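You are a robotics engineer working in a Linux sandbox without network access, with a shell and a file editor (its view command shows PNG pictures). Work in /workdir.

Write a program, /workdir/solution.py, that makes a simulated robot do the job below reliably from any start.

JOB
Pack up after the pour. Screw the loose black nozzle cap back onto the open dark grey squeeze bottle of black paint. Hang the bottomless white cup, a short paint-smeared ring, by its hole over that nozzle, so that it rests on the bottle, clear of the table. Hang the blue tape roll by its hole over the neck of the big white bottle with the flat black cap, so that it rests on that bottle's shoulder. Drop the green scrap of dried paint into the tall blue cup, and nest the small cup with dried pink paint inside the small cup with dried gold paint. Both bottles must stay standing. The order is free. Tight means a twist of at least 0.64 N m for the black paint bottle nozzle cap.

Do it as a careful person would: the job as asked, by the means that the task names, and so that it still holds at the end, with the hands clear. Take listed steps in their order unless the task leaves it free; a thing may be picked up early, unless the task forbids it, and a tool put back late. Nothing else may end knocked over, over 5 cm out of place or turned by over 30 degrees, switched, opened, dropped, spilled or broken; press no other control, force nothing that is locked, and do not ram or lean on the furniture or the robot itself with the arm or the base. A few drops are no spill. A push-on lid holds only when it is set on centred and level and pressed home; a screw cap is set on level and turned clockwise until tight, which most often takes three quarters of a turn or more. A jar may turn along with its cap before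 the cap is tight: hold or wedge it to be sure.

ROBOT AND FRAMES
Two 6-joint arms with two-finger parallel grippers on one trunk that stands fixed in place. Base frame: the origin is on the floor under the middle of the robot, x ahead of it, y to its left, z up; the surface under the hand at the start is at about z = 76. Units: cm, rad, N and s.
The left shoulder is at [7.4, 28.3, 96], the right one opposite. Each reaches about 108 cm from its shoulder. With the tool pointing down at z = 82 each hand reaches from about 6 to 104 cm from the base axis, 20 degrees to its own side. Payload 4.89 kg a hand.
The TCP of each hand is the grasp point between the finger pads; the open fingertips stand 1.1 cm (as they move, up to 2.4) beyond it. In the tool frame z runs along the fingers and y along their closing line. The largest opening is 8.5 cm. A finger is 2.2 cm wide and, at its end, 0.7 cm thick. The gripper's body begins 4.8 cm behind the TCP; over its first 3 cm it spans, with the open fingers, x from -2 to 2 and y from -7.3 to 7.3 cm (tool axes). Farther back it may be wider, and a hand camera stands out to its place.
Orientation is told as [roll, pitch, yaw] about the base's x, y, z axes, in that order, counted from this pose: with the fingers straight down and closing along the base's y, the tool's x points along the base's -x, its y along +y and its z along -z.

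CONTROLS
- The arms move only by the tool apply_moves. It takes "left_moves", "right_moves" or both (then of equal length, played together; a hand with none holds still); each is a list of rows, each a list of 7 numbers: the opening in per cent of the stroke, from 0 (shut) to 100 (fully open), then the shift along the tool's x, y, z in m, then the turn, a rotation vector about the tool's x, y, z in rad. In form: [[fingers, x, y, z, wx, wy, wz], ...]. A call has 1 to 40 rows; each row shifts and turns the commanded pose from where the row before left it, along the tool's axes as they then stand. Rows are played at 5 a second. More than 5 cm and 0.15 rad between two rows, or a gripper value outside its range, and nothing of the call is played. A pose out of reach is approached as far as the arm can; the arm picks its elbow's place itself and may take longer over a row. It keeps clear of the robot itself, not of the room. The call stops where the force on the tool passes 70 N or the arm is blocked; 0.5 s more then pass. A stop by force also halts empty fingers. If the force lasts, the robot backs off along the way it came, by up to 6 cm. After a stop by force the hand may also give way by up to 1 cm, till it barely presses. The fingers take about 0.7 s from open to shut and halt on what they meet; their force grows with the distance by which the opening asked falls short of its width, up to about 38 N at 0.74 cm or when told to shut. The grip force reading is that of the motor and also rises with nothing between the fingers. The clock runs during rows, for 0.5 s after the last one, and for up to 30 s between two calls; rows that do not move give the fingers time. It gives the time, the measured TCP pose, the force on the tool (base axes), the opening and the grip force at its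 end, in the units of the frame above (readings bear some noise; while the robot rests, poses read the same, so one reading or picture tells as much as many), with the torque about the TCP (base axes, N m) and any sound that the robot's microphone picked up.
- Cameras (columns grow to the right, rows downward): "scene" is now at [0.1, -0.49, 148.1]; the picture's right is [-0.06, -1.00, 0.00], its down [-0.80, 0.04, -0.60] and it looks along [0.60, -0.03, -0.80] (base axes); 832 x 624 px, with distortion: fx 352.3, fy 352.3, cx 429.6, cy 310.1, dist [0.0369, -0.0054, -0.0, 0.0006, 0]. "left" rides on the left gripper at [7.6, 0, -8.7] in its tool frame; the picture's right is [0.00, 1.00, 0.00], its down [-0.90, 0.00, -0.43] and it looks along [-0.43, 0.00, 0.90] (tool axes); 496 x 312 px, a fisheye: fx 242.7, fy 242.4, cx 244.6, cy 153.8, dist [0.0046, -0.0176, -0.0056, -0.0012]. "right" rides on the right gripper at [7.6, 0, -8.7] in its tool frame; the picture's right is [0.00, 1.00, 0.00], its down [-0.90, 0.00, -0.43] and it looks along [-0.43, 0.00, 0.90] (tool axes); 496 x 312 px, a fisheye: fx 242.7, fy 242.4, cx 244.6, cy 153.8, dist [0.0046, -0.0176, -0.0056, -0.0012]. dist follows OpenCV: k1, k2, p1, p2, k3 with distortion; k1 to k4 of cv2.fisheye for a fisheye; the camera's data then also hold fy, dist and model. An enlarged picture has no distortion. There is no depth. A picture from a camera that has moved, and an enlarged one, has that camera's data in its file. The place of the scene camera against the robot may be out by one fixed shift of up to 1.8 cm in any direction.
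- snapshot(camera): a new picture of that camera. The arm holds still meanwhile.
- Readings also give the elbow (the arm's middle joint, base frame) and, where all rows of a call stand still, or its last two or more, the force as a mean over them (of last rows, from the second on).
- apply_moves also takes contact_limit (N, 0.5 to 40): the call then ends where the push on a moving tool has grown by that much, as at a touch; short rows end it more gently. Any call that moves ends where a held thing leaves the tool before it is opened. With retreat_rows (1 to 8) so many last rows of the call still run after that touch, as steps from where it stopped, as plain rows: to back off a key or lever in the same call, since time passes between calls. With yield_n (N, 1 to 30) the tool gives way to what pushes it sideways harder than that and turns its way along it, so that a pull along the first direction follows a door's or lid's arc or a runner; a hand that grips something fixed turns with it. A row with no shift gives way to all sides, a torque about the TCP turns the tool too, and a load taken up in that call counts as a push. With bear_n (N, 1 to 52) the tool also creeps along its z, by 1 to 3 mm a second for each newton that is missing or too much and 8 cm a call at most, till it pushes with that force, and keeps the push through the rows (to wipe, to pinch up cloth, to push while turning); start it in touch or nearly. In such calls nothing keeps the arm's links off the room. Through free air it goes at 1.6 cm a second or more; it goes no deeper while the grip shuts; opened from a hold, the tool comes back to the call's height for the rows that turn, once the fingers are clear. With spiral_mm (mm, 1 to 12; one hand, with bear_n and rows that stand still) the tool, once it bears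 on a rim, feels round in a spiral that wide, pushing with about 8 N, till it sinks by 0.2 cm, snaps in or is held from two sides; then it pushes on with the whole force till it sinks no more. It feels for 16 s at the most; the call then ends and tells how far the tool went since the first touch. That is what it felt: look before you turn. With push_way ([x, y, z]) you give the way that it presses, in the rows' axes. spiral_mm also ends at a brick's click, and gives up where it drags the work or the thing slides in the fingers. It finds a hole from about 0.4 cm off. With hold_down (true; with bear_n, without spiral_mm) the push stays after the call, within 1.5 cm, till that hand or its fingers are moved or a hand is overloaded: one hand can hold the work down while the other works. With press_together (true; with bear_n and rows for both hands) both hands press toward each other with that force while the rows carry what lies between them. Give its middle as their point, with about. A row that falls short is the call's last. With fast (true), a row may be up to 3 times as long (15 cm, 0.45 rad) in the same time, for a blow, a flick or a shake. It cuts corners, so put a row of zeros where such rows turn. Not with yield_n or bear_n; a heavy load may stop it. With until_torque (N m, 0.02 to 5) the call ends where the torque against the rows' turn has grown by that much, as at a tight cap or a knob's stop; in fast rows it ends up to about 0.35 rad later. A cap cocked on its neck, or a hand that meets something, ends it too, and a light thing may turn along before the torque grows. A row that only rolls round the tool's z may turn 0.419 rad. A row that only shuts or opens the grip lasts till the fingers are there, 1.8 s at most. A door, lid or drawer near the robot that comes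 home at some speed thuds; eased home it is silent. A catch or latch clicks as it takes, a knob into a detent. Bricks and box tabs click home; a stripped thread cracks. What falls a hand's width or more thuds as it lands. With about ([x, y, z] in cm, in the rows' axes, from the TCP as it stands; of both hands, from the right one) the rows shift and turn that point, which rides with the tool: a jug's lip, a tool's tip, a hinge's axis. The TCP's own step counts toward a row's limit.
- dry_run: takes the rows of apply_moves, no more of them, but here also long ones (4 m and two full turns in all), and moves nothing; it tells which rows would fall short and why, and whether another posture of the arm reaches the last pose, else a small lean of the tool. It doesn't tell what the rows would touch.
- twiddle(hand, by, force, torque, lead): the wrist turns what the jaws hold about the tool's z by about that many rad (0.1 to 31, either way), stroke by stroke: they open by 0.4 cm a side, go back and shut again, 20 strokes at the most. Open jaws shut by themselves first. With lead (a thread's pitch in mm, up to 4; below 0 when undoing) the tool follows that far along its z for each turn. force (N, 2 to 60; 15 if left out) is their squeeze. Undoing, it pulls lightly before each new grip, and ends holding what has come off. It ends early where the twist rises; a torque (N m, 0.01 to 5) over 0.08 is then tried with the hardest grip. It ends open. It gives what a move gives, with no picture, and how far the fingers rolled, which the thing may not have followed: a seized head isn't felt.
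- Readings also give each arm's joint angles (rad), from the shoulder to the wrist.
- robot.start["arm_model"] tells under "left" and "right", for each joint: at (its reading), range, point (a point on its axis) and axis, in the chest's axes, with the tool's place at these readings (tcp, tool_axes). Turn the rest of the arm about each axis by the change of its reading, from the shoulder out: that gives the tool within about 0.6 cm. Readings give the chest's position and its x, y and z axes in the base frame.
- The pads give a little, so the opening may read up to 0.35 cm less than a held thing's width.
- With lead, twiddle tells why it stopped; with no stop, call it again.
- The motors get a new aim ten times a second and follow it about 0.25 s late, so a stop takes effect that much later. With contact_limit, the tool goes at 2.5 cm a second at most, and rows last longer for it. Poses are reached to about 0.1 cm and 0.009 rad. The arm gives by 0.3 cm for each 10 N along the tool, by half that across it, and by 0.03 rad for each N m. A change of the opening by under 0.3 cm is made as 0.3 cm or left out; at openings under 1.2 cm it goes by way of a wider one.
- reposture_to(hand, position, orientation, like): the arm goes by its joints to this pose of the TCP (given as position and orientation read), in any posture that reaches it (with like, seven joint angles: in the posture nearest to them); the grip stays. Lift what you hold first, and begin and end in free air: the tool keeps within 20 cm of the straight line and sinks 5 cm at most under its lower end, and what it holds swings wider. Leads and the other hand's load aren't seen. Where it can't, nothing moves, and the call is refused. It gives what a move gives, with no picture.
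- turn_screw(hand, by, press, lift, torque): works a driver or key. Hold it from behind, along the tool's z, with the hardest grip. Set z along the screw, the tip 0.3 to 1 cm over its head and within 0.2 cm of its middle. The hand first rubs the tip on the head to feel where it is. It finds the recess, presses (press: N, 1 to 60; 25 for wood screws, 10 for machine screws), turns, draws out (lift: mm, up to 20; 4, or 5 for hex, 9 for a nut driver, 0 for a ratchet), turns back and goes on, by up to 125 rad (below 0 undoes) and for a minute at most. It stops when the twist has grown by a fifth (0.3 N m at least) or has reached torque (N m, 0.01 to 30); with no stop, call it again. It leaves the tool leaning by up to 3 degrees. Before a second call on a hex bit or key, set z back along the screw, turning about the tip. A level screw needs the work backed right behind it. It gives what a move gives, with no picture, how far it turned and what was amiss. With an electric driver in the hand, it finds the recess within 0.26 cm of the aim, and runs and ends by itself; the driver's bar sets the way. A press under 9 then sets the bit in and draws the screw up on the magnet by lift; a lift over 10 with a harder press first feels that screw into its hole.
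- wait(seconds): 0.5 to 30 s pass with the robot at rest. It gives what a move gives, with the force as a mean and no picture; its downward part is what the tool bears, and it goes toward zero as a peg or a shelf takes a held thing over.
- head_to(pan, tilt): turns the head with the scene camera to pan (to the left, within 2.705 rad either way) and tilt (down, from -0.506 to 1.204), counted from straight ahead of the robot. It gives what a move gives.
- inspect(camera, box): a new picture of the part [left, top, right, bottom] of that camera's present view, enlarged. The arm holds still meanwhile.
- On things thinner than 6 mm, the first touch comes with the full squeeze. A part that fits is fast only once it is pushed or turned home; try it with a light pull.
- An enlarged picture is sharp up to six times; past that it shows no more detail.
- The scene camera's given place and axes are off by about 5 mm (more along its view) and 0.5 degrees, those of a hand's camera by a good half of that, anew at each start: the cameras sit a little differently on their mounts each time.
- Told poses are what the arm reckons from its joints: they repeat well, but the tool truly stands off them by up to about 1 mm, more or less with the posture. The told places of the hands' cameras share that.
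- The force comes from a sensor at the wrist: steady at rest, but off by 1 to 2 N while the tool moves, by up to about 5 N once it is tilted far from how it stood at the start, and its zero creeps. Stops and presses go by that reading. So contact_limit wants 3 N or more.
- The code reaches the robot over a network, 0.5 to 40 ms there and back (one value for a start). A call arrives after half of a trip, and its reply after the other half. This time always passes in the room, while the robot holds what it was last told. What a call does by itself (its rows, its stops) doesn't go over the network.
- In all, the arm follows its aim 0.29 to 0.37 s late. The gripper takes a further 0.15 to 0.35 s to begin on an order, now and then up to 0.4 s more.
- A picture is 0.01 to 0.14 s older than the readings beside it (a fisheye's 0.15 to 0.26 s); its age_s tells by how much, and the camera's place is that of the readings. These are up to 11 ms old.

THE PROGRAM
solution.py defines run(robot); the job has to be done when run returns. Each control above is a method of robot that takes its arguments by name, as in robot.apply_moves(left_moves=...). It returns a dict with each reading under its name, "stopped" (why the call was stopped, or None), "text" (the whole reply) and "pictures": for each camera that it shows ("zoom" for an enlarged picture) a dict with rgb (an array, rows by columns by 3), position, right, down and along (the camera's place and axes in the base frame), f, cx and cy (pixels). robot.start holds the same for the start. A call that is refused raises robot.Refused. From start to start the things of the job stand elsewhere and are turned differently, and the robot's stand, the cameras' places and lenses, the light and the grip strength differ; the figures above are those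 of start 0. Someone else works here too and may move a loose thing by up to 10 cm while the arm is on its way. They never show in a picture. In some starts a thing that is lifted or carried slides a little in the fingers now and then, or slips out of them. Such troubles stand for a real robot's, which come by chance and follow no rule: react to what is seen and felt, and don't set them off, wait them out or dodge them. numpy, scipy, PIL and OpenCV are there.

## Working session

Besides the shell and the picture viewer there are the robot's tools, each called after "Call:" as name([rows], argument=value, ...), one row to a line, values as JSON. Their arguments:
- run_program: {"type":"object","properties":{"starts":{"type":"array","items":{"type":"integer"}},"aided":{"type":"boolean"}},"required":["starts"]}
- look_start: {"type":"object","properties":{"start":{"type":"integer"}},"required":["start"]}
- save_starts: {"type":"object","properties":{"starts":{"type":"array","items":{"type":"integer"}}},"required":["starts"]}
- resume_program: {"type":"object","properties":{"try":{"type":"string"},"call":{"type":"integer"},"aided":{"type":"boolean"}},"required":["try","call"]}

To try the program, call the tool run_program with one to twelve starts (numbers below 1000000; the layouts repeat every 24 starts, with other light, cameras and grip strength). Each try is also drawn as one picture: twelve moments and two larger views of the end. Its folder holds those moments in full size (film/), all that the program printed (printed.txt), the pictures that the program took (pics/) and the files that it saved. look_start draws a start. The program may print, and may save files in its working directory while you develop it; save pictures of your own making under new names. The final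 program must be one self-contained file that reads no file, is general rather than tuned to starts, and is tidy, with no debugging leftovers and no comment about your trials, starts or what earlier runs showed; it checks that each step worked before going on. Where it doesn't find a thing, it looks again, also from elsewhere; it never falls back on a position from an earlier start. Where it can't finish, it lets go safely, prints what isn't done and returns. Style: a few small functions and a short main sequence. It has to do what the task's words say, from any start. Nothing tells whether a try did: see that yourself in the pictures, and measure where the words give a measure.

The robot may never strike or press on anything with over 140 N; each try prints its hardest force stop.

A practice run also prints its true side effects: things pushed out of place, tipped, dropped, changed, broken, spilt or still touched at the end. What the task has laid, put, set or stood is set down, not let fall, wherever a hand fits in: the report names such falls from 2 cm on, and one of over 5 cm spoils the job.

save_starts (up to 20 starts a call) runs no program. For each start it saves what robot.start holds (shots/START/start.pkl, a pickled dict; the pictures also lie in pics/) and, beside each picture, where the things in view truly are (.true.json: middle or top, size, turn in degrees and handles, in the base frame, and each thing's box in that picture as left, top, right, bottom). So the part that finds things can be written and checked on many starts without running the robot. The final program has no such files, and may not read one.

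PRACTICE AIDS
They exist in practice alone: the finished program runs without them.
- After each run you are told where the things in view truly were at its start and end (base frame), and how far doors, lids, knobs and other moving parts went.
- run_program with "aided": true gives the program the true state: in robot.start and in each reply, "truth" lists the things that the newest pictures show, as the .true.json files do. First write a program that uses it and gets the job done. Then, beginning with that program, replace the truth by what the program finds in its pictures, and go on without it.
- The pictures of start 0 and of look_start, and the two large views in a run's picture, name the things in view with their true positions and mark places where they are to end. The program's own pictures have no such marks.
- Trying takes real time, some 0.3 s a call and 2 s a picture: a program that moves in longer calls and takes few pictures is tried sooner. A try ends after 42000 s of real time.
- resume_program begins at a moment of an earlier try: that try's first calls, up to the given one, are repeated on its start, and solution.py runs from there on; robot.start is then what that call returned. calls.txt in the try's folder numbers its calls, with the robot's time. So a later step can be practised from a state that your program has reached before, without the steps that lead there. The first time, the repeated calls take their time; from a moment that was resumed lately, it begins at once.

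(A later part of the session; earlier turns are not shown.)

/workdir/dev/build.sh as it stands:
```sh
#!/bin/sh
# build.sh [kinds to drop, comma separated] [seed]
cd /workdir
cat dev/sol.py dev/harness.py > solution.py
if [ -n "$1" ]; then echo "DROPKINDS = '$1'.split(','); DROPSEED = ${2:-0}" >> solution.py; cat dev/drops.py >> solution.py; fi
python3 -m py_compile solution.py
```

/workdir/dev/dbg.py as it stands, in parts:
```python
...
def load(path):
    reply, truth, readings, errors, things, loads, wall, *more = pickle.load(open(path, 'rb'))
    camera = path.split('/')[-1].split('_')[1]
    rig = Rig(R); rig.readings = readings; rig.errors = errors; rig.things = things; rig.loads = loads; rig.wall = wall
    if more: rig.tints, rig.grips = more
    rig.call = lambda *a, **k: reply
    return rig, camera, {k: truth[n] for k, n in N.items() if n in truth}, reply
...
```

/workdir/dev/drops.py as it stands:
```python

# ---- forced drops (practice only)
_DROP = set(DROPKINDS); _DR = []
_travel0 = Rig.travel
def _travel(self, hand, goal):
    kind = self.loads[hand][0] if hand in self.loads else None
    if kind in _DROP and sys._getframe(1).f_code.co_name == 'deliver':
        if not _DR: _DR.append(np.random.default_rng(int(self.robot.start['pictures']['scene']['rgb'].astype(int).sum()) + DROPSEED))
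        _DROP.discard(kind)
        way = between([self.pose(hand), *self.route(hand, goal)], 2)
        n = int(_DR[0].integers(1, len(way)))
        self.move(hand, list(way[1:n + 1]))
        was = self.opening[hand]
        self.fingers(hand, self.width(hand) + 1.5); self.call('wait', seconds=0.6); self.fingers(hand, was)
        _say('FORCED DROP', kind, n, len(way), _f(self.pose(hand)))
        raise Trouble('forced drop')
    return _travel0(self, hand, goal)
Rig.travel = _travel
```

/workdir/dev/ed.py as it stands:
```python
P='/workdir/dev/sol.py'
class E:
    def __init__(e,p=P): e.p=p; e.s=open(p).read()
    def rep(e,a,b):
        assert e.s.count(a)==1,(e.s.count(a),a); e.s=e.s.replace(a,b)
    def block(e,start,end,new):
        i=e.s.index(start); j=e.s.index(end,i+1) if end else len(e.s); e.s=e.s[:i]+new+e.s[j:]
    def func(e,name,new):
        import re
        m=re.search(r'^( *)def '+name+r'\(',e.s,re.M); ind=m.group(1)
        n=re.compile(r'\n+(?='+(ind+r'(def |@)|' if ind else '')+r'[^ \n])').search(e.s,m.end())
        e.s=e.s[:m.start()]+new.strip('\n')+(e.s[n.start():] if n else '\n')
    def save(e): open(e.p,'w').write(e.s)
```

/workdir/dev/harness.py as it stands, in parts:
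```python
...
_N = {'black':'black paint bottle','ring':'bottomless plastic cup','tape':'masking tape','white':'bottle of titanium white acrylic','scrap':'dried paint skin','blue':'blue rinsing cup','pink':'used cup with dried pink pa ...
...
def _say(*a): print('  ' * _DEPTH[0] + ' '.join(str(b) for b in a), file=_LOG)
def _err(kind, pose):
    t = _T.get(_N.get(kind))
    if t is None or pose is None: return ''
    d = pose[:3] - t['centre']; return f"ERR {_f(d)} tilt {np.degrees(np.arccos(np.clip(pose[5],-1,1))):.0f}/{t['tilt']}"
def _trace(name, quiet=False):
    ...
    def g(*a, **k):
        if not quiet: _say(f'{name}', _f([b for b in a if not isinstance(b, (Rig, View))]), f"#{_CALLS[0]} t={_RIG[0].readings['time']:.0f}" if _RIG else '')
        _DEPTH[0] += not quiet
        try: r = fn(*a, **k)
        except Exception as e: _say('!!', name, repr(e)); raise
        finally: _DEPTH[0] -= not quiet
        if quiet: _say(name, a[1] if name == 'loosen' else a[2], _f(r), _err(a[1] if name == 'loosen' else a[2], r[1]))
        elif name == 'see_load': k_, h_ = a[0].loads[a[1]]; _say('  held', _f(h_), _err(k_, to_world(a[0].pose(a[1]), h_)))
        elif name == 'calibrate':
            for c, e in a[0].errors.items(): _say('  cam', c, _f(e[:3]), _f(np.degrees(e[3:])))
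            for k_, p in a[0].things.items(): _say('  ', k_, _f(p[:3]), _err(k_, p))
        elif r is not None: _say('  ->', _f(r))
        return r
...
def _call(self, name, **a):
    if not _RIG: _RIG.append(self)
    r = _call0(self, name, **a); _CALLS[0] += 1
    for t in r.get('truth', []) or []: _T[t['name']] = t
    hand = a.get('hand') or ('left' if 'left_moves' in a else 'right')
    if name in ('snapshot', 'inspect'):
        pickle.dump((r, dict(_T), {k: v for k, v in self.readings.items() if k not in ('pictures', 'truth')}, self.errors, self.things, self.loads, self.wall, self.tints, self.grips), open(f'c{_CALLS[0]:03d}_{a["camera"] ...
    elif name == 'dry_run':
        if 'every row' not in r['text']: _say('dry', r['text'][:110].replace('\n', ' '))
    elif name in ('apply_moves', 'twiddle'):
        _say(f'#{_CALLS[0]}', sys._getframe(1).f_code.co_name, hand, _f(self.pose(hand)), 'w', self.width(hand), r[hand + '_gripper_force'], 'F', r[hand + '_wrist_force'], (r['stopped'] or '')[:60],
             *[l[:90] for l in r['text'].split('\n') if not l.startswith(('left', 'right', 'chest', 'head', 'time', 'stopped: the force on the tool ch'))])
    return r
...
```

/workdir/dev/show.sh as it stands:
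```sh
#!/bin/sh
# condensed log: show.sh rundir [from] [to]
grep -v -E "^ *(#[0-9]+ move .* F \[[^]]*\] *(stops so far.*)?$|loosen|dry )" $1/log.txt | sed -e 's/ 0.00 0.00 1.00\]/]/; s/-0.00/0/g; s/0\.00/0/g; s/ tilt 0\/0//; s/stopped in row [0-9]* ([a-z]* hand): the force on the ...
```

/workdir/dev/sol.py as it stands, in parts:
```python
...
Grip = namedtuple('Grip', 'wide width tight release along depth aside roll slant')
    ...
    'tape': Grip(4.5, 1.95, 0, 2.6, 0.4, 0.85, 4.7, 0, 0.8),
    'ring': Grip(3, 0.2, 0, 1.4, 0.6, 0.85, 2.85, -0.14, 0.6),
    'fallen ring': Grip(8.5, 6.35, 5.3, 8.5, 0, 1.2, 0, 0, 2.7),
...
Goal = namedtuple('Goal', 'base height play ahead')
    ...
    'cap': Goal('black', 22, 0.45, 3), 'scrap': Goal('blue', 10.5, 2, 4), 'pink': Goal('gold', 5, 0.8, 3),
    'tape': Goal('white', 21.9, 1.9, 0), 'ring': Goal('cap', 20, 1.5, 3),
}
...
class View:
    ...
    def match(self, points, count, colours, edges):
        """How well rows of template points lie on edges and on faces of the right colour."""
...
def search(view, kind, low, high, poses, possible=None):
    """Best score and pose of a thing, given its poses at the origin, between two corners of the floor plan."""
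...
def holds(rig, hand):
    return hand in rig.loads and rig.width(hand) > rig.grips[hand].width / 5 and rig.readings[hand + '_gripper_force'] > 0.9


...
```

```bash
cd /workdir && sed -i 's/self.tints, self.grips), open/self.tints, {h: tuple(g) for h, g in self.grips.items()}), open/' dev/harness.py && sed -i 's/if more: rig.tints, rig.grips = more/if more: rig.tints, rig.grips = more[0], {h: Grip(*g) for h, g in more[1].items()}/' dev/dbg.py && sh dev/build.sh && rm -rf runs/021_*
```

```text
(no output)
```

Call:
run_program(starts=[25,15], aided=true)

```text
start 25: the program ran to its end; ended at 394 s after 227 calls; force stops 0; side effects: none; picture: runs/022_start25/film.png
truly, at the start (base frame, cm): black paint bottle middle [50.0, 15.0, 86.4], turned -90.0 degrees; bottomless plastic cup middle [95.0, 15.0, 86.8], turned -90.0 degrees; masking tape middle [45.0, -22.0, 77.2], turned -90.0 degrees; bottle of titanium white acrylic middle [52.0, -5.0, 88.4], turned -90.0 degrees; dried paint skin middle [38.9, 26.9, 76.6], turned 0.0 degrees; blue rinsing cup middle [52.0, 30.0, 81.5], turned -90.0 degrees; used cup with dried pink paint middle [39.0, 7.0, 79.0], turned -90.0 degrees; used cup with dried gold paint middle [39.0, -7.0, 79.0], turned -90.0 degrees; titanium white acrylic cap middle [52.0, -5.0, 100.3], turned -90.0 degrees
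truly, at the end (base frame, cm): black paint bottle middle [50.0, 15.0, 86.4], turned -90.0 degrees; bottomless plastic cup middle [50.0, 15.0, 96.1], turned -78.0 degrees; masking tape middle [52.0, -5.0, 97.9], turned -60.0 degrees; bottle of titanium white acrylic middle [52.0, -5.0, 88.4], turned -90.0 degrees; dried paint skin middle [52.1, 29.9, 77.0], turned 89.0 degrees; blue rinsing cup middle [52.0, 30.0, 81.5], turned -90.0 degrees; used cup with dried pink paint middle [38.9, -6.8, 81.2], turned -180.0 degrees; used cup with dried gold paint middle [38.9, -6.8, 79.0], turned -90.0 degrees; black paint bottle nozzle cap middle [50.0, 15.0, 97.9], turned -23.0 degrees; white mixing cup middle [70.0, -51.0, 80.8], turned -90.0 degrees
truly, parts that move: paint spinner turns from 0 (shut) to 360 (open) degrees: -0 at the start, -0 to -0 on the way, 0 at the end
Trouble with the ring: the ring would not go down.
All done.

start 15: the program ran to its end; ended at 277 s after 151 calls; force stops 0; side effects: none; picture: runs/022_start15/film.png
truly, at the start (base frame, cm): black paint bottle middle [50.0, -5.0, 86.4], turned -90.0 degrees; bottomless plastic cup middle [95.0, -5.0, 86.8], turned -90.0 degrees; masking tape middle [45.0, -42.0, 77.2], turned -90.0 degrees; bottle of titanium white acrylic middle [52.0, -25.0, 88.4], turned -90.0 degrees; dried paint skin middle [38.9, 6.9, 76.6], turned 0.0 degrees; blue rinsing cup middle [52.0, 10.0, 81.5], turned -90.0 degrees; used cup with dried pink paint middle [39.0, -13.0, 79.0], turned -90.0 degrees; used cup with dried gold paint middle [39.0, -27.0, 79.0], turned -90.0 degrees; titanium white acrylic cap middle [52.0, -25.0, 100.3], turned -90.0 degrees
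truly, at the end (base frame, cm): black paint bottle middle [50.2, -4.9, 86.4], turned -105.0 degrees; bottomless plastic cup middle [50.2, -4.9, 96.1], turned -79.0 degrees; masking tape middle [52.0, -25.0, 97.9], turned -60.0 degrees; bottle of titanium white acrylic middle [52.0, -25.0, 88.4], turned -90.0 degrees; dried paint skin middle [52.3, 9.8, 77.0], turned 81.0 degrees; blue rinsing cup middle [52.0, 10.0, 81.5], turned -89.0 degrees; used cup with dried pink paint middle [38.9, -27.0, 81.1], turned -120.0 degrees; used cup with dried gold paint middle [38.9, -27.0, 79.0], turned -90.0 degrees; titanium white acrylic cap middle [52.0, -25.0, 100.3], turned -90.0 degrees
truly, parts that move: paint spinner turns from 0 (shut) to 360 (open) degrees: -0 at the start, -0 to -0 on the way, -0 at the end
All done.
```

```bash
cd /workdir && sh dev/show.sh runs/022_start25 1 900 | sed -n '/^bring (ring/,$p'; sh dev/show.sh runs/022_start15 1 900 | sed -n '/^bring (pink/,$p'
```

```text
bring (ring) #146 t=275
  survey ((ring)) #146 t=275
    hunt ring (0.49,[95.76 15.25 86.78]) ERR [0.76 0.25 -0.02]
  pick (ring) #147 t=275
    approach (ring,(left,right),(-60,-45,-37,-30,-22,-15,0,15)) #147 t=275
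      choose (left,[94.03 13.23 89.20 -0.14 -0.26 -0.52]) room [8.66] wall 62.12
      track ring 1 (0.47,[95.12 14.74 86.78]) ERR [0.12 -0.26 -0.02]
      track ring 1 (0.48,[95.22 14.96 86.78]) ERR [0.22 -0.04 -0.02]
      track ring 1 (0.36,[95.23 14.99 86.78]) ERR [0.23 -0.01 -0.02]
      track ring 11 (0.36,[95.23 14.99 86.78]) ERR [0.23 -0.01 -0.02]
      -> left
    #156 fingers left [93.29 12.94 89.24 -0.14 -0.26 -0.52] w 0.63 38.9 F [0.1, 1.7, 0.0] 
    -> left
  deliver (left) #157 t=292
    choose (left,[47.82 12.80 98.44 -0.14 -0.31 -0.52]) room [7.83] wall 62.12
    see_load (left) #159 t=296
      held [0.20 2.71 1.93 -0.27 -0.12 -0.96] ERR [-0.06 0.06 0] tilt 3/4
    track cap 1 (0.49,[49.93 15.20 98.00]) ERR [-0.07 0.20 0.10]
    #163 move left [48.32 13.27 99.83 -0.14 -0.27 -0.52] w 0.63 38.7 F [-0.1, 0.8, 1.0] TOUCH
    choose (left,[48.35 13.32 98.26 -0.14 -0.27 -0.52]) room [7.32] wall 62.12
    see_load (left) #166 t=305
      held [0.21 2.75 1.90 -0.27 -0.12 -0.96] ERR [0 0.06 0.08] tilt 1/3
    track cap 1 (0.47,[49.69 15.15 98.00]) ERR [-0.31 0.15 0.10]
    #170 move left [48.12 13.21 99.85 -0.14 -0.27 -0.52] w 0.63 38.6 F [0.2, 1.3, 1.0] TOUCH
    choose (left,[48.10 13.22 98.23 -0.14 -0.27 -0.52]) room [7.42] wall 62.12
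    see_load (left) #173 t=313
      held [0.19 2.75 1.92 -0.27 -0.12 -0.96] ERR [-0.08 0.13 0.09] tilt 1/4
    track cap 1 (0.49,[49.91 15.06 98.00]) ERR [-0.09 0.06 0.10]
    #177 move left [48.30 13.24 99.82 -0.14 -0.27 -0.53] w 0.63 38.9 F [0.3, 1.4, 1.0] TOUCH
    choose (left,[48.31 13.15 98.25 -0.14 -0.27 -0.52]) room [7.46] wall 62.12
    see_load (left) #180 t=322
      held [0.18 2.79 1.94 -0.24 -0.11 -0.97] ERR [-0.02 0.07 0.13] tilt 2/4
    track cap 1 (0.52,[49.93 15.13 98.00]) ERR [-0.07 0.13 0.10]
    #184 move left [48.36 13.07 99.82 -0.15 -0.24 -0.52] w 0.63 38.5 F [-0.2, 1.2, 1.1] TOUCH
    choose (left,[48.37 13.16 98.29 -0.14 -0.24 -0.52]) room [7.41] wall 62.12
    see_load (left) #187 t=332
      held [0.09 2.78 1.95 -0.23 -0.12 -0.97] ERR [0.02 0.11 0.04] tilt 1/2
    track cap 1 (0.49,[49.96 15.08 98.00]) ERR [-0.04 0.08 0.10]
    #191 move left [48.33 13.02 99.81 -0.14 -0.23 -0.52] w 0.63 38.2 F [0.0, 0.6, 1.0] TOUCH
    !! deliver Trouble('the ring would not go down')
  free_hands () #192 t=338
    put_down (left) #194 t=342
      choose (left,[43.98 40.66 80.21 -0.14 -0.23 0.52]) room [3.57] wall 62.12
      #197 move left [44.11 40.63 80.51 -0.14 -0.23 0.52] w 0.59 38.6 F [-0.7, 0.8, 1.1] TOUCH
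      let_go (left) #197 t=350
        #198 fingers left [44.10 40.62 80.51 -0.14 -0.23 0.52] w 1.41 0.0 F [-0.2, 0.7, 0.4] 
    #200 fingers left [44.09 40.61 88.50 -0.14 -0.23 0.52] w 3.4 0.1 F [-0.4, 1.2, 0.1] 
  arrived (ring) #202 t=361
    track ring 1.5 (0.08,[48.62 14.39 96.00]) ERR [5.32 -28.51 18.10]
    track ring 2 (0.12,[47.25 13.79 96.70 0.32 0.13 0.94]) ERR [3.95 -29.11 18.80] tilt 20/0
    -> False
  survey ((ring)) #204 t=361
    hunt ring (0.40,[43.41 43.38 77.88]) ERR [0.11 0.48 -0.03]
    track ring 1.5 (0.47,[43.26 43.21 77.88]) ERR [-0.04 0.31 -0.03]
    confirm ring (0.47,[43.26 43.21 77.88]) ERR [-0.04 0.31 -0.03]
  pick (ring) #206 t=361
    approach (ring,(left,right),(-60,-45,-37,-30,-22,-15,0,15)) #206 t=361
      choose (left,[44.57 40.96 80.41 -0.14 0 0.52]) room [3.54] wall 62.12
      track ring 1 (0.50,[43.30 42.92 77.88]) ERR [0 0.02 -0.03]
      track ring 1 (0.51,[43.37 42.98 77.88]) ERR [0.07 0.08 -0.03]
      track ring 1 (0.49,[43.34 43.00 77.88]) ERR [0.04 0.10 -0.03]
      -> left
    #215 fingers left [44.65 40.73 80.40 -0.14 0 0.52] w 0.55 38.6 F [0.3, 0.4, 0.1] 
    -> left
  deliver (left) #216 t=377
    choose (left,[49.30 12.56 98.54 -0.14 0 -0.26]) room [6.66] wall 62.12
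    see_load (left) #218 t=381
      held [0.11 2.80 1.97 -0.03 -0.09 -1.00] ERR [-0.04 0.03 0.09] tilt 3/0
    track cap 1 (0.47,[49.96 15.03 98.00]) ERR [-0.04 0.03 0.10]
    #222 move left [49.37 12.61 99.62 -0.14 -0.03 -0.27] w 0.55 38.4 F [0.2, 0.4, 1.3] TOUCH
    let_go (left) #222 t=387
      #223 fingers left [49.35 12.58 99.74 -0.13 -0.02 -0.27] w 1.41 0.1 F [-0.1, 0.0, 2.1] 
  arrived (ring) #224 t=390
    track ring 1.5 (0.48,[49.94 14.90 96.00]) ERR [-0.06 -0.10 -0.10] tilt 0/1
    -> True
  -> True
real 670 cpu 27 robot 393.7
bring (pink) #82 t=175
  survey ((pink)) #82 t=175
    hunt pink (0.51,[39.17 -12.91 78.97]) ERR [0.17 0.09 -0.03]
  pick (pink) #84 t=179
    approach (pink,(left,right),(-60,-45,-37,-30,-22,-15,0,15)) #84 t=179
      choose (right,[39.17 -12.91 82.34 0 0 0.52]) room [4.15] wall 62.12
      track pink 1 (0.62,[39.08 -12.83 78.97]) ERR [0.08 0.17 -0.03]
      track pink 1 (0.61,[39.04 -12.98 78.97]) ERR [0.04 0.02 -0.03]
      track pink 1 (0.56,[38.99 -12.99 78.97]) ERR [-0.01 0.01 -0.03]
      -> right
    #93 fingers right [39.06 -13.04 82.44 0 0 0.52] w 5.93 10.5 F [0.1, -0.5, 3.0] 
    -> right
  deliver (right) #94 t=193
    choose (right,[39.15 -26.83 84.47 0 0 0]) room [3.13] wall 62.12
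    see_load (right) #96 t=196
      held [-0.18 -0.03 3.82 0.01 0 -1.00] ERR [0.23 0.01 -0.38] tilt 1/0
    track gold 1 (0.69,[39.05 -27.00 78.97]) ERR [0.05 0 -0.03]
    let_go (right) #100 t=202
      #101 fingers right [38.88 -26.96 84.87 0 0.01 0] w 7.52 0.1 F [-0.2, -0.1, -0.7] 
  arrived (pink) #102 t=206
    track pink 0.8 (0.60,[38.93 -26.89 81.00]) ERR [0.03 0.11 -0.10]
    -> True
  -> True
bring (tape) #106 t=213
  survey ((tape)) #106 t=213
    hunt tape (0.60,[45.20 -41.55 77.22]) ERR [0.20 0.45 0.02]
  pick (tape) #108 t=216
    approach (tape,(left,right),(-60,-45,-37,-30,-22,-15,0,15)) #108 t=216
      choose (right,[42.85 -45.62 79.18 0 0 -0.52]) room [9.08] wall 62.12
      track tape 1 (0.67,[45.00 -42.04 77.22]) ERR [0 -0.04 0.02]
      track tape 1 (0.62,[44.95 -42.02 77.22]) ERR [-0.05 -0.02 0.02]
      track tape 1 (0.53,[44.90 -42.04 77.22]) ERR [-0.10 -0.04 0.02]
      -> right
    #117 fingers right [42.52 -46.03 79.12 0 0 -0.53] w 1.96 31.7 F [0.1, 0.0, 1.2] 
    -> right
  deliver (right) #118 t=229
    choose (right,[51.72 -29.38 99.78 0 0 0]) room [4.83] wall 62.12
    see_load (right) #120 t=232
      held [-0.04 4.62 2.08 -0.01 -0.01 -1.00] ERR [0.07 -0.04 -0.20] tilt 1/0
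    track white 1 (0.50,[52.01 -25.07 88.50]) ERR [0.01 -0.07 0.10]
    #124 move right [51.99 -29.67 100.09 0 -0.01 0] w 1.96 31.5 F [-0.7, -0.1, -0.5] TOUCH
    let_go (right) #124 t=239
      #125 fingers right [51.98 -29.68 100.18 0 -0.01 0] w 2.56 0.1 F [-2.2, -1.3, 7.8] 
  arrived (tape) #126 t=242
    track tape 1.9 (0.59,[51.75 -24.74 97.90]) ERR [-0.25 0.26 0]
    -> True
  -> True
bring (ring) #129 t=244
  survey ((ring)) #129 t=244
    hunt ring (0.49,[95.55 -4.66 86.78]) ERR [0.55 0.34 -0.02]
  pick (ring) #130 t=244
    approach (ring,(left,right),(-60,-45,-37,-30,-22,-15,0,15)) #130 t=244
      choose (right,[96.44 -7.16 89.20 -0.14 -0.26 0.52]) room [3.47] wall 62.12
      track ring 1 (0.51,[95.38 -4.48 86.78]) ERR [0.38 0.52 -0.02]
      track ring 1 (0.49,[95.19 -4.92 86.78]) ERR [0.19 0.08 -0.02]
      track ring 1 (0.41,[95.06 -5.00 86.78]) ERR [0.06 0 -0.02]
      track ring 11 (0.41,[95.06 -5.00 86.78]) ERR [0.06 0 -0.02]
      -> right
    #139 fingers right [95.88 -7.56 89.20 -0.13 -0.26 0.52] w 0.68 31.4 F [-1.0, -0.5, -0.8] 
    -> right
  deliver (right) #140 t=260
    choose (right,[51.11 -7.17 98.44 -0.14 -0.26 0.79]) room [5.92] wall 62.12
    see_load (right) #142 t=264
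      held [-0.10 2.86 2.18 -0.22 -0.12 -0.97] ERR [0.11 0.26 -0.14] tilt 3/2
    track cap 1 (0.44,[50.15 -5.07 98.00]) ERR [-0.05 -0.07 0.10]
    #146 move right [51.52 -7.32 99.79 -0.14 -0.22 0.79] w 0.65 30.8 F [-0.6, -0.1, 0.6] TOUCH
    let_go (right) #146 t=270
      #147 fingers right [51.46 -7.34 99.88 -0.14 -0.22 0.79] w 1.37 0.1 F [0.3, -1.2, 1.5] 
  arrived (ring) #148 t=273
    track ring 1.5 (0.46,[50.16 -4.92 96.00]) ERR [-0.04 -0.02 -0.10]
    -> True
  -> True
real 460 cpu 19 robot 276.3
```

```bash
cd /workdir && python3 - <<'E'
import sys; sys.path.insert(0,'dev')
from ed import E
e=E()
e.rep("Goal('cap', 20, 1.5, 3)","Goal('cap', 20, 2.1, 3)")
e.rep("Grip(3, 0.2, 0, 1.4, 0.6, 0.85,","Grip(3, 0.6, 0, 1.5, 0.7, 0.85,")
e.rep("rig.grips[hand].width / 5","rig.grips[hand].width / 4")
e.save()
s=open('dev/harness.py').read()
s=s.replace("""        elif name == 'calibrate':""","""        elif name == 'survey' and len(a[1]) == 1:
            t = _T.get(_N[a[1][0]]); b = _T[_N['black']]['centre']
            if t: _say('  TRUE', a[1][0], f"rel {t['centre'][0] - b[0]:.1f} {t['centre'][1] - b[1]:.1f} z {t['centre'][2]} tilt {t['tilt']}", 'found', _err(a[1][0], a[0].things.get(a[1][0])))
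        elif name == 'calibrate':""")
open('dev/harness.py','w').write(s)
E
cat > dev/story.py <<'E'
"""One line per job part: the steps taken."""
import sys,re,glob
for d in sorted(sum([glob.glob(a) for a in sys.argv[1:]],[]),key=lambda d:int(d.split('start')[-1])):
    lines=[]
    for l in open(d+'/log.txt'):
        s=l.strip(); ind=(len(l)-len(l.lstrip()))//2
        if s.startswith('bring'): lines.append([s.split()[1].strip('()')+s.split()[2]]); n=0; last=None
        elif s.startswith('real'): tail=s
        elif not lines: continue
        elif s.startswith('TRUE'):
            n+=1
            m=re.match(r'TRUE \w+ rel (\S+) (\S+) z (\S+) tilt (\S+) found ?(.*)',s); e=re.search(r'\[(.*)\] tilt (\d+)',m[5])
            err='NOTFOUND' if not e else ('' if max(abs(float(x)) for x in e[1].split())<1.2 and (abs(int(e[2])-float(m[4]))<20 or 'scrap' in s) else f'WRONG[{e[1]}]t{e[2]}')
            if n>1 or err: lines[-1].append(f'@({m[1]},{m[2]},{m[3]},t{m[4]}){err}')
        elif s.startswith('FORCED'): lines[-1].append('DROP')
        elif s.startswith('!!'):
            t=re.search(r"\((.*)\)",s)[1].strip('\'"')
            if t!=last and 'forced' not in t: lines[-1].append('!'+t.replace('the ','')[:34]+('' if len(t)<38 else '~'+t[-22:]))
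            last=t; continue
        elif re.match(r'(nudge|put_down|deliver|screw_on|drag) ',s): lines[-1].append(s.split()[0]+s.split()[-2])
        elif s.startswith('->') and ind==1: lines[-1].append('OK' if 'True' in s else 'FAIL')
        last=None
    print('==',d,tail)
    for l in lines:
        if any(x[0] in '!@DF' for x in l[1:]): print('  ',' '.join(l))
E
python3 dev/story.py 'runs/022_*'; sh dev/build.sh cap,scrap,pink,tape,ring 1
```

```text
== runs/022_start15 real 460 cpu 19 robot 276.3
== runs/022_start25 real 670 cpu 27 robot 393.7
   ring#146 deliver#157 !ring would not go down put_down#194 deliver#216 OK
```

Call:
run_program(starts=[26,27,28,29,30,31,32,33], aided=true)

```text
start 26: the program ran to its end; ended at 858 s after 591 calls; force stops 0; side effects: black bottle/cap on the floor; picture: runs/023_start26/film.png
truly, at the start (base frame, cm): black paint bottle middle [45.0, 5.0, 86.4], turned -90.0 degrees; bottomless plastic cup middle [90.0, 5.0, 86.8], turned -90.0 degrees; masking tape middle [40.0, -32.0, 77.2], turned -90.0 degrees; bottle of titanium white acrylic middle [47.0, -15.0, 88.4], turned -90.0 degrees; dried paint skin middle [33.9, 16.9, 76.6], turned 0.0 degrees; blue rinsing cup middle [47.0, 20.0, 81.5], turned -90.0 degrees; used cup with dried pink paint middle [34.0, -3.0, 79.0], turned -90.0 degrees; used cup with dried gold paint middle [34.0, -17.0, 79.0], turned -90.0 degrees; titanium white acrylic cap middle [47.0, -15.0, 100.3], turned -90.0 degrees; black paint bottle nozzle cap middle [44.0, 33.0, 78.3], turned -90.0 degrees
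truly, at the end (base frame, cm): black paint bottle middle [45.0, 5.0, 86.4], turned -91.0 degrees; bottomless plastic cup middle [90.0, 5.0, 86.8], turned -90.0 degrees; masking tape middle [47.2, -15.3, 97.9], turned -90.0 degrees; bottle of titanium white acrylic middle [47.0, -15.0, 88.4], turned -90.0 degrees; dried paint skin middle [54.3, 13.8, 76.6], turned 175.0 degrees; blue rinsing cup middle [47.0, 20.1, 81.5], turned -91.0 degrees; used cup with dried pink paint middle [33.8, -17.0, 81.2], turned -104.0 degrees; used cup with dried gold paint middle [33.8, -17.0, 79.0], turned -90.0 degrees; titanium white acrylic cap middle [47.0, -15.0, 100.3], turned -90.0 degrees; white mixing cup middle [65.0, -61.0, 80.8], turned -90.0 degrees
truly, parts that move: paint spinner turns from 0 (shut) to 360 (open) degrees: -0 at the start, -0 to -0 on the way, -0 at the end
Trouble with the cap: forced drop.
Trouble with the cap: could not get round the cap.
Trouble with the cap: no hand has room or reach.
Trouble with the cap: no hand has room or reach.
Trouble with the cap: could not get round the cap.
Trouble with the cap: could not get round the cap.
Trouble with the cap: no hand has room or reach.
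Trouble with the scrap: forced drop.
Trouble with the scrap: no hand has room or reach.
Trouble with the scrap: no hand has room or reach.
Trouble with the scrap: no hand has room or reach.
Trouble with the scrap: no hand has room or reach.
Trouble with the scrap: no hand has room or reach.
Trouble with the scrap: no hand has room or reach.
Trouble with the scrap: no hand has room or reach.
Trouble with the scrap: no hand has room or reach.
Trouble with the pink: forced drop.
Trouble with the tape: forced drop.
Not done: cap, scrap, ring

start 27: the program ran to its end; ended at 543 s after 320 calls; force stops 0; side effects: none; picture: runs/023_start27/film.png
truly, at the start (base frame, cm): black paint bottle middle [40.0, 15.0, 86.4], turned -90.0 degrees; bottomless plastic cup middle [85.0, 15.0, 86.8], turned -90.0 degrees; masking tape middle [35.0, -22.0, 77.2], turned -90.0 degrees; bottle of titanium white acrylic middle [42.0, -5.0, 88.4], turned -90.0 degrees; dried paint skin middle [28.9, 26.9, 76.6], turned 0.0 degrees; blue rinsing cup middle [42.0, 30.0, 81.5], turned -90.0 degrees; used cup with dried pink paint middle [29.0, 7.0, 79.0], turned -90.0 degrees; used cup with dried gold paint middle [29.0, -7.0, 79.0], turned -90.0 degrees; titanium white acrylic cap middle [42.0, -5.0, 100.3], turned -90.0 degrees
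truly, at the end (base frame, cm): black paint bottle middle [40.0, 15.0, 86.4], turned -90.0 degrees; bottomless plastic cup middle [85.0, 15.0, 86.8], turned -90.0 degrees; masking tape middle [42.1, -4.9, 98.1], turned -67.0 degrees; bottle of titanium white acrylic middle [42.0, -5.0, 88.4], turned -90.0 degrees; dried paint skin middle [34.5, 28.7, 76.6], turned -152.0 degrees; blue rinsing cup middle [41.0, 30.3, 81.5], turned -106.0 degrees; used cup with dried pink paint middle [30.1, -7.4, 81.1], turned -120.0 degrees; used cup with dried gold paint middle [30.1, -7.4, 79.0], turned -91.0 degrees; white mixing cup middle [60.0, -51.0, 80.8], turned -90.0 degrees; wooden stir stick middle [58.0, -62.0, 76.1], turned -8.0 degrees; wooden stir stick middle [59.0, -66.0, 76.1], turned 5.0 degrees
truly, parts that move: paint spinner turns from 0 (shut) to 360 (open) degrees: -0 at the start, -0 to -0 on the way, -0 at the end
Trouble with the cap: forced drop.
Trouble with the cap: no hand has room or reach.
Trouble with the cap: no hand has room or reach.
Trouble with the cap: no hand has room or reach.
Trouble with the cap: no hand has room or reach.
Trouble with the cap: no hand has room or reach.
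Trouble with the cap: no hand has room or reach.
Trouble with the cap: no hand has room or reach.
Trouble with the cap: no hand has room or reach.
Trouble with the scrap: forced drop.
Trouble with the pink: forced drop.
Trouble with the tape: forced drop.
Not done: cap, scrap, ring

start 28: the program ran to its end; ended at 825 s after 462 calls; force stops 0; side effects: used pink tipped; picture: runs/023_start28/film.png
truly, at the start (base frame, cm): black paint bottle middle [50.0, 0.0, 86.4], turned -90.0 degrees; bottomless plastic cup middle [95.0, 0.0, 86.8], turned -90.0 degrees; masking tape middle [45.0, -37.0, 77.2], turned -90.0 degrees; bottle of titanium white acrylic middle [52.0, -20.0, 88.4], turned -90.0 degrees; dried paint skin middle [38.9, 11.9, 76.6], turned 0.0 degrees; blue rinsing cup middle [52.0, 15.0, 81.5], turned -90.0 degrees; used cup with dried pink paint middle [39.0, -8.0, 79.0], turned -90.0 degrees; used cup with dried gold paint middle [39.0, -22.0, 79.0], turned -90.0 degrees; titanium white acrylic cap middle [52.0, -20.0, 100.3], turned -90.0 degrees
truly, at the end (base frame, cm): black paint bottle middle [50.3, 0.5, 86.4], turned -80.0 degrees; bottomless plastic cup middle [50.3, 0.5, 96.0], turned -57.0 degrees; masking tape middle [51.5, -21.1, 97.7], turned -80.0 degrees; bottle of titanium white acrylic middle [52.0, -20.0, 88.4], turned -90.0 degrees; dried paint skin middle [52.0, 15.4, 77.0], turned -110.0 degrees; blue rinsing cup middle [52.1, 15.2, 81.5], turned -90.0 degrees; used cup with dried pink paint middle [48.7, -5.6, 78.6], turned 108.0 degrees; used cup with dried gold paint middle [39.0, -22.1, 79.0], turned -90.0 degrees; titanium white acrylic cap middle [52.0, -20.0, 100.3], turned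 -90.0 degrees
truly, parts that move: paint spinner turns from 0 (shut) to 360 (open) degrees: -0 at the start, -0 to -0 on the way, 0 at the end
Trouble with the cap: forced drop.
Trouble with the cap: could not get round the cap.
Trouble with the scrap: forced drop.
Trouble with the pink: forced drop.
Trouble with the tape: forced drop.
Trouble with the ring: forced drop.
Trouble with the ring: no hand has room or reach.
Trouble with the ring: could not get round the ring.
Not done: pink

start 29: the program ran to its end; ended at 1462 s after 1033 calls; force stops 0; side effects: used pink is still touched; picture: runs/023_start29/film.png
truly, at the start (base frame, cm): black paint bottle middle [40.0, 10.0, 86.4], turned -90.0 degrees; bottomless plastic cup middle [85.0, 10.0, 86.8], turned -90.0 degrees; masking tape middle [35.0, -27.0, 77.2], turned -90.0 degrees; bottle of titanium white acrylic middle [42.0, -10.0, 88.4], turned -90.0 degrees; dried paint skin middle [28.9, 21.9, 76.6], turned 0.0 degrees; blue rinsing cup middle [42.0, 25.0, 81.5], turned -90.0 degrees; used cup with dried pink paint middle [29.0, 2.0, 79.0], turned -90.0 degrees; used cup with dried gold paint middle [29.0, -12.0, 79.0], turned -90.0 degrees; titanium white acrylic cap middle [42.0, -10.0, 100.3], turned -90.0 degrees
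truly, at the end (base frame, cm): black paint bottle middle [39.9, 10.0, 86.4], turned -89.0 degrees; bottomless plastic cup middle [85.0, 10.0, 86.8], turned -90.0 degrees; masking tape middle [42.0, -10.0, 97.9], turned -60.0 degrees; bottle of titanium white acrylic middle [42.0, -10.0, 88.4], turned -90.0 degrees; dried paint skin middle [41.3, 24.9, 77.1], turned 97.0 degrees; blue rinsing cup middle [41.9, 25.0, 81.5], turned -90.0 degrees; used cup with dried pink paint middle [19.3, -9.1, 78.5], turned -116.0 degrees; used cup with dried gold paint middle [29.0, -12.0, 79.0], turned -90.0 degrees; white mixing cup middle [60.0, -56.0, 80.8], turned -90.0 degrees; black paint bottle nozzle cap middle [29.0, 41.8, 78.3], turned -63.0 degrees; titanium white acrylic cap middle [42.0, -10.0, 100.3], turned -90.0 degrees; wooden stir stick middle [58.0, -67.0, 76.1], turned -8.0 degrees
truly, parts that move: paint spinner turns from 0 (shut) to 360 (open) degrees: -0 at the start, -0 to -0 on the way, -0 at the end
Trouble with the cap: forced drop.
Trouble with the scrap: stopped in row 4 (left hand): the held thing left the tool; the commanded pose is now the measured one.
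Trouble with the scrap: forced drop.
Trouble with the pink: forced drop.
Trouble with the pink: could not get round the pink.
Trouble with the pink: lost sight of the pink.
Trouble with the pink: lost sight of the pink.
Trouble with the pink: could not get round the pink.
Trouble with the pink: could not get round the pink.
Trouble with the pink: could not get round the pink.
Trouble with the pink: lost sight of the pink.
Trouble with the pink: could not get round the pink.
Trouble with the tape: forced drop.
Not done: cap, pink, ring

start 30: the program ran to its end; ended at 1078 s after 670 calls; force stops 0; side effects: used pink tipped; open cup tipped; open cup was dropped, not set down; picture: runs/023_start30/film.png
truly, at the start (base frame, cm): black paint bottle middle [40.0, 10.0, 86.4], turned -90.0 degrees; bottomless plastic cup middle [85.0, 10.0, 86.8], turned -90.0 degrees; masking tape middle [35.0, -27.0, 77.2], turned -90.0 degrees; bottle of titanium white acrylic middle [42.0, -10.0, 88.4], turned -90.0 degrees; dried paint skin middle [28.9, 21.9, 76.6], turned 0.0 degrees; blue rinsing cup middle [42.0, 25.0, 81.5], turned -90.0 degrees; used cup with dried pink paint middle [29.0, 2.0, 79.0], turned -90.0 degrees; used cup with dried gold paint middle [29.0, -12.0, 79.0], turned -90.0 degrees; titanium white acrylic cap middle [42.0, -10.0, 100.3], turned -90.0 degrees; black paint bottle nozzle cap middle [39.0, 38.0, 78.3], turned -90.0 degrees
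truly, at the end (base frame, cm): black paint bottle middle [39.9, 10.0, 86.4], turned -91.0 degrees; bottomless plastic cup middle [33.3, -93.9, 79.5], turned -12.0 degrees; masking tape middle [42.0, -10.0, 97.9], turned -90.0 degrees; bottle of titanium white acrylic middle [42.0, -10.0, 88.4], turned -90.0 degrees; blue rinsing cup middle [42.1, 25.2, 81.5], turned -89.0 degrees; used cup with dried pink paint middle [40.0, -42.9, 2.6], turned 41.0 degrees; used cup with dried gold paint middle [29.4, -12.1, 79.0], turned -89.0 degrees; white mixing cup middle [60.0, -56.0, 80.8], turned -90.0 degrees; titanium white acrylic cap middle [42.0, -10.0, 100.3], turned -90.0 degrees; wooden stir stick middle [58.0, -67.0, 76.1], turned -8.0 degrees
truly, parts that move: paint spinner turns from 0 (shut) to 360 (open) degrees: -0 at the start, -0.4 to 0.1 on the way, -0.4 at the end
Trouble with the cap: forced drop.
Trouble with the scrap: forced drop.
Trouble with the pink: forced drop.
Trouble with the pink: lost sight of the pink.
Trouble with the pink: lost sight of the pink.
Trouble with the pink: lost sight of the pink.
Trouble with the pink: lost sight of the pink.
Trouble with the pink: could not get round the pink.
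Trouble with the pink: lost sight of the pink.
Trouble with the pink: lost sight of the pink.
Trouble with the pink: lost sight of the pink.
Trouble with the tape: forced drop.
Trouble with the ring: forced drop.
Trouble with the ring: the right hand fell short.
Trouble with the load of the right hand: the right hand fell short.
Trouble with the ring: lost sight of the ring.
Trouble with the ring: lost sight of the ring.
Trouble with the ring: lost sight of the ring.
Trouble with the ring: could not get round the ring.
Trouble with the ring: could not get round the ring.
Trouble with the ring: lost sight of the ring.
Trouble with the ring: could not get round the ring.
Not done: pink, ring

start 31: the program ran to its end; ended at 606 s after 395 calls; force stops 0; side effects: none; picture: runs/023_start31/film.png
truly, at the start (base frame, cm): black paint bottle middle [50.0, 5.0, 86.4], turned -90.0 degrees; bottomless plastic cup middle [95.0, 5.0, 86.8], turned -90.0 degrees; masking tape middle [45.0, -32.0, 77.2], turned -90.0 degrees; bottle of titanium white acrylic middle [52.0, -15.0, 88.4], turned -90.0 degrees; dried paint skin middle [38.9, 16.9, 76.6], turned 0.0 degrees; blue rinsing cup middle [52.0, 20.0, 81.5], turned -90.0 degrees; used cup with dried pink paint middle [39.0, -3.0, 79.0], turned -90.0 degrees; used cup with dried gold paint middle [39.0, -17.0, 79.0], turned -90.0 degrees; titanium white acrylic cap middle [52.0, -15.0, 100.3], turned -90.0 degrees
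truly, at the end (base frame, cm): black paint bottle middle [50.0, 5.1, 86.4], turned -89.0 degrees; bottomless plastic cup middle [95.0, 5.0, 86.8], turned -90.0 degrees; masking tape middle [52.0, -15.0, 97.9], turned -60.0 degrees; bottle of titanium white acrylic middle [52.0, -15.0, 88.4], turned -90.0 degrees; blue rinsing cup middle [51.8, 20.1, 81.5], turned -88.0 degrees; used cup with dried pink paint middle [38.8, -16.9, 81.1], turned -18.0 degrees; used cup with dried gold paint middle [38.8, -16.9, 79.0], turned -92.0 degrees; titanium white acrylic cap middle [52.0, -15.0, 100.3], turned -90.0 degrees
truly, parts that move: paint spinner turns from 0 (shut) to 360 (open) degrees: -0 at the start, -0 to -0 on the way, -0 at the end
Trouble with the cap: forced drop.
Trouble with the cap: no hand has room or reach.
Trouble with the cap: no hand has room or reach.
Trouble with the cap: no hand has room or reach.
Trouble with the cap: no hand has room or reach.
Trouble with the cap: no hand has room or reach.
Trouble with the cap: no hand has room or reach.
Trouble with the cap: no hand has room or reach.
Trouble with the scrap: forced drop.
Trouble with the scrap: no hand has room or reach.
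Trouble with the scrap: no hand has room or reach.
Trouble with the scrap: no hand has room or reach.
Trouble with the scrap: no hand has room or reach.
Trouble with the scrap: no hand has room or reach.
Trouble with the scrap: no hand has room or reach.
Trouble with the scrap: no hand has room or reach.
Trouble with the scrap: no hand has room or reach.
Trouble with the pink: forced drop.
Trouble with the pink: lost sight of the gold.
Trouble with the tape: forced drop.
Not done: cap, scrap, ring

start 32: the program ran to its end; ended at 1109 s after 633 calls; force stops 0; side effects: used pink tipped; open cup tipped; open cup was dropped, not set down; picture: runs/023_start32/film.png
truly, at the start (base frame, cm): black paint bottle middle [50.0, 5.0, 86.4], turned -90.0 degrees; bottomless plastic cup middle [95.0, 5.0, 86.8], turned -90.0 degrees; masking tape middle [45.0, -32.0, 77.2], turned -90.0 degrees; bottle of titanium white acrylic middle [52.0, -15.0, 88.4], turned -90.0 degrees; dried paint skin middle [38.9, 16.9, 76.6], turned 0.0 degrees; blue rinsing cup middle [52.0, 20.0, 81.5], turned -90.0 degrees; used cup with dried pink paint middle [39.0, -3.0, 79.0], turned -90.0 degrees; used cup with dried gold paint middle [39.0, -17.0, 79.0], turned -90.0 degrees; titanium white acrylic cap middle [52.0, -15.0, 100.3], turned -90.0 degrees; black paint bottle nozzle cap middle [49.0, 33.0, 78.3], turned -90.0 degrees
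truly, at the end (base frame, cm): black paint bottle middle [50.3, 5.1, 86.4], turned -102.0 degrees; bottomless plastic cup middle [68.9, 2.8, 79.8], turned 12.0 degrees; masking tape middle [52.1, -14.9, 98.2], turned -47.0 degrees; bottle of titanium white acrylic middle [52.0, -15.0, 88.4], turned -90.0 degrees; dried paint skin middle [45.5, 2.8, 76.6], turned 107.0 degrees; blue rinsing cup middle [52.0, 20.0, 81.5], turned -90.0 degrees; used cup with dried pink paint middle [41.8, -2.9, 78.6], turned 127.0 degrees; used cup with dried gold paint middle [39.0, -17.0, 79.0], turned -89.0 degrees; titanium white acrylic cap middle [52.0, -15.0, 100.3], turned -90.0 degrees
truly, parts that move: paint spinner turns from 0 (shut) to 360 (open) degrees: -0 at the start, -0.2 to -0 on the way, -0.1 at the end
Trouble with the cap: forced drop.
Trouble with the scrap: forced drop.
Trouble with the pink: forced drop.
Trouble with the pink: lost sight of the pink.
Trouble with the tape: forced drop.
Trouble with the ring: forced drop.
Trouble with the ring: lost sight of the ring.
Trouble with the ring: lost sight of the ring.
Trouble with the ring: could not get round the ring.
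Trouble with the ring: could not get round the ring.
Trouble with the ring: the ring can be neither taken nor pushed.
Trouble with the ring: the ring can be neither taken nor pushed.
Trouble with the ring: lost sight of the ring.
Trouble with the ring: the ring can be neither taken nor pushed.
Not done: scrap, pink, ring

start 33: the program ran to its end; ended at 853 s after 502 calls; force stops 0; side effects: used pink tipped; used pink broken; open cup was dropped, not set down; picture: runs/023_start33/film.png
truly, at the start (base frame, cm): black paint bottle middle [50.0, 10.0, 86.4], turned -90.0 degrees; bottomless plastic cup middle [95.0, 10.0, 86.8], turned -90.0 degrees; masking tape middle [45.0, -27.0, 77.2], turned -90.0 degrees; bottle of titanium white acrylic middle [52.0, -10.0, 88.4], turned -90.0 degrees; dried paint skin middle [38.9, 21.9, 76.6], turned 0.0 degrees; blue rinsing cup middle [52.0, 25.0, 81.5], turned -90.0 degrees; used cup with dried pink paint middle [39.0, 2.0, 79.0], turned -90.0 degrees; used cup with dried gold paint middle [39.0, -12.0, 79.0], turned -90.0 degrees; titanium white acrylic cap middle [52.0, -10.0, 100.3], turned -90.0 degrees; black paint bottle nozzle cap middle [49.0, 38.0, 78.3], turned -90.0 degrees
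truly, at the end (base frame, cm): black paint bottle middle [50.0, 10.0, 86.4], turned -90.0 degrees; bottomless plastic cup middle [57.2, -4.6, 77.9], turned -95.0 degrees; masking tape middle [52.0, -10.0, 97.9], turned -60.0 degrees; bottle of titanium white acrylic middle [52.0, -10.0, 88.4], turned -90.0 degrees; blue rinsing cup middle [52.3, 25.1, 81.5], turned -90.0 degrees; used cup with dried pink paint middle [41.2, 3.1, 78.5], turned -98.0 degrees; used cup with dried gold paint middle [39.0, -11.9, 79.0], turned -90.0 degrees
truly, parts that move: paint spinner turns from 0 (shut) to 360 (open) degrees: -0 at the start, -0 to -0 on the way, 0 at the end
Trouble with the cap: forced drop.
Trouble with the scrap: forced drop.
Trouble with the pink: forced drop.
Trouble with the pink: the fingers missed the pink.
Trouble with the pink: could not get round the pink.
Trouble with the pink: lost sight of the pink.
Trouble with the pink: lost sight of the pink.
Trouble with the pink: could not get round the pink.
Trouble with the tape: forced drop.
Trouble with the ring: forced drop.
Trouble with the ring: no hand has room or reach.
Trouble with the ring: no hand has room or reach.
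Trouble with the ring: no hand has room or reach.
Trouble with the ring: no hand has room or reach.
Trouble with the ring: no hand has room or reach.
Trouble with the ring: no hand has room or reach.
Trouble with the ring: no hand has room or reach.
Trouble with the ring: no hand has room or reach.
Not done: pink, ring
```

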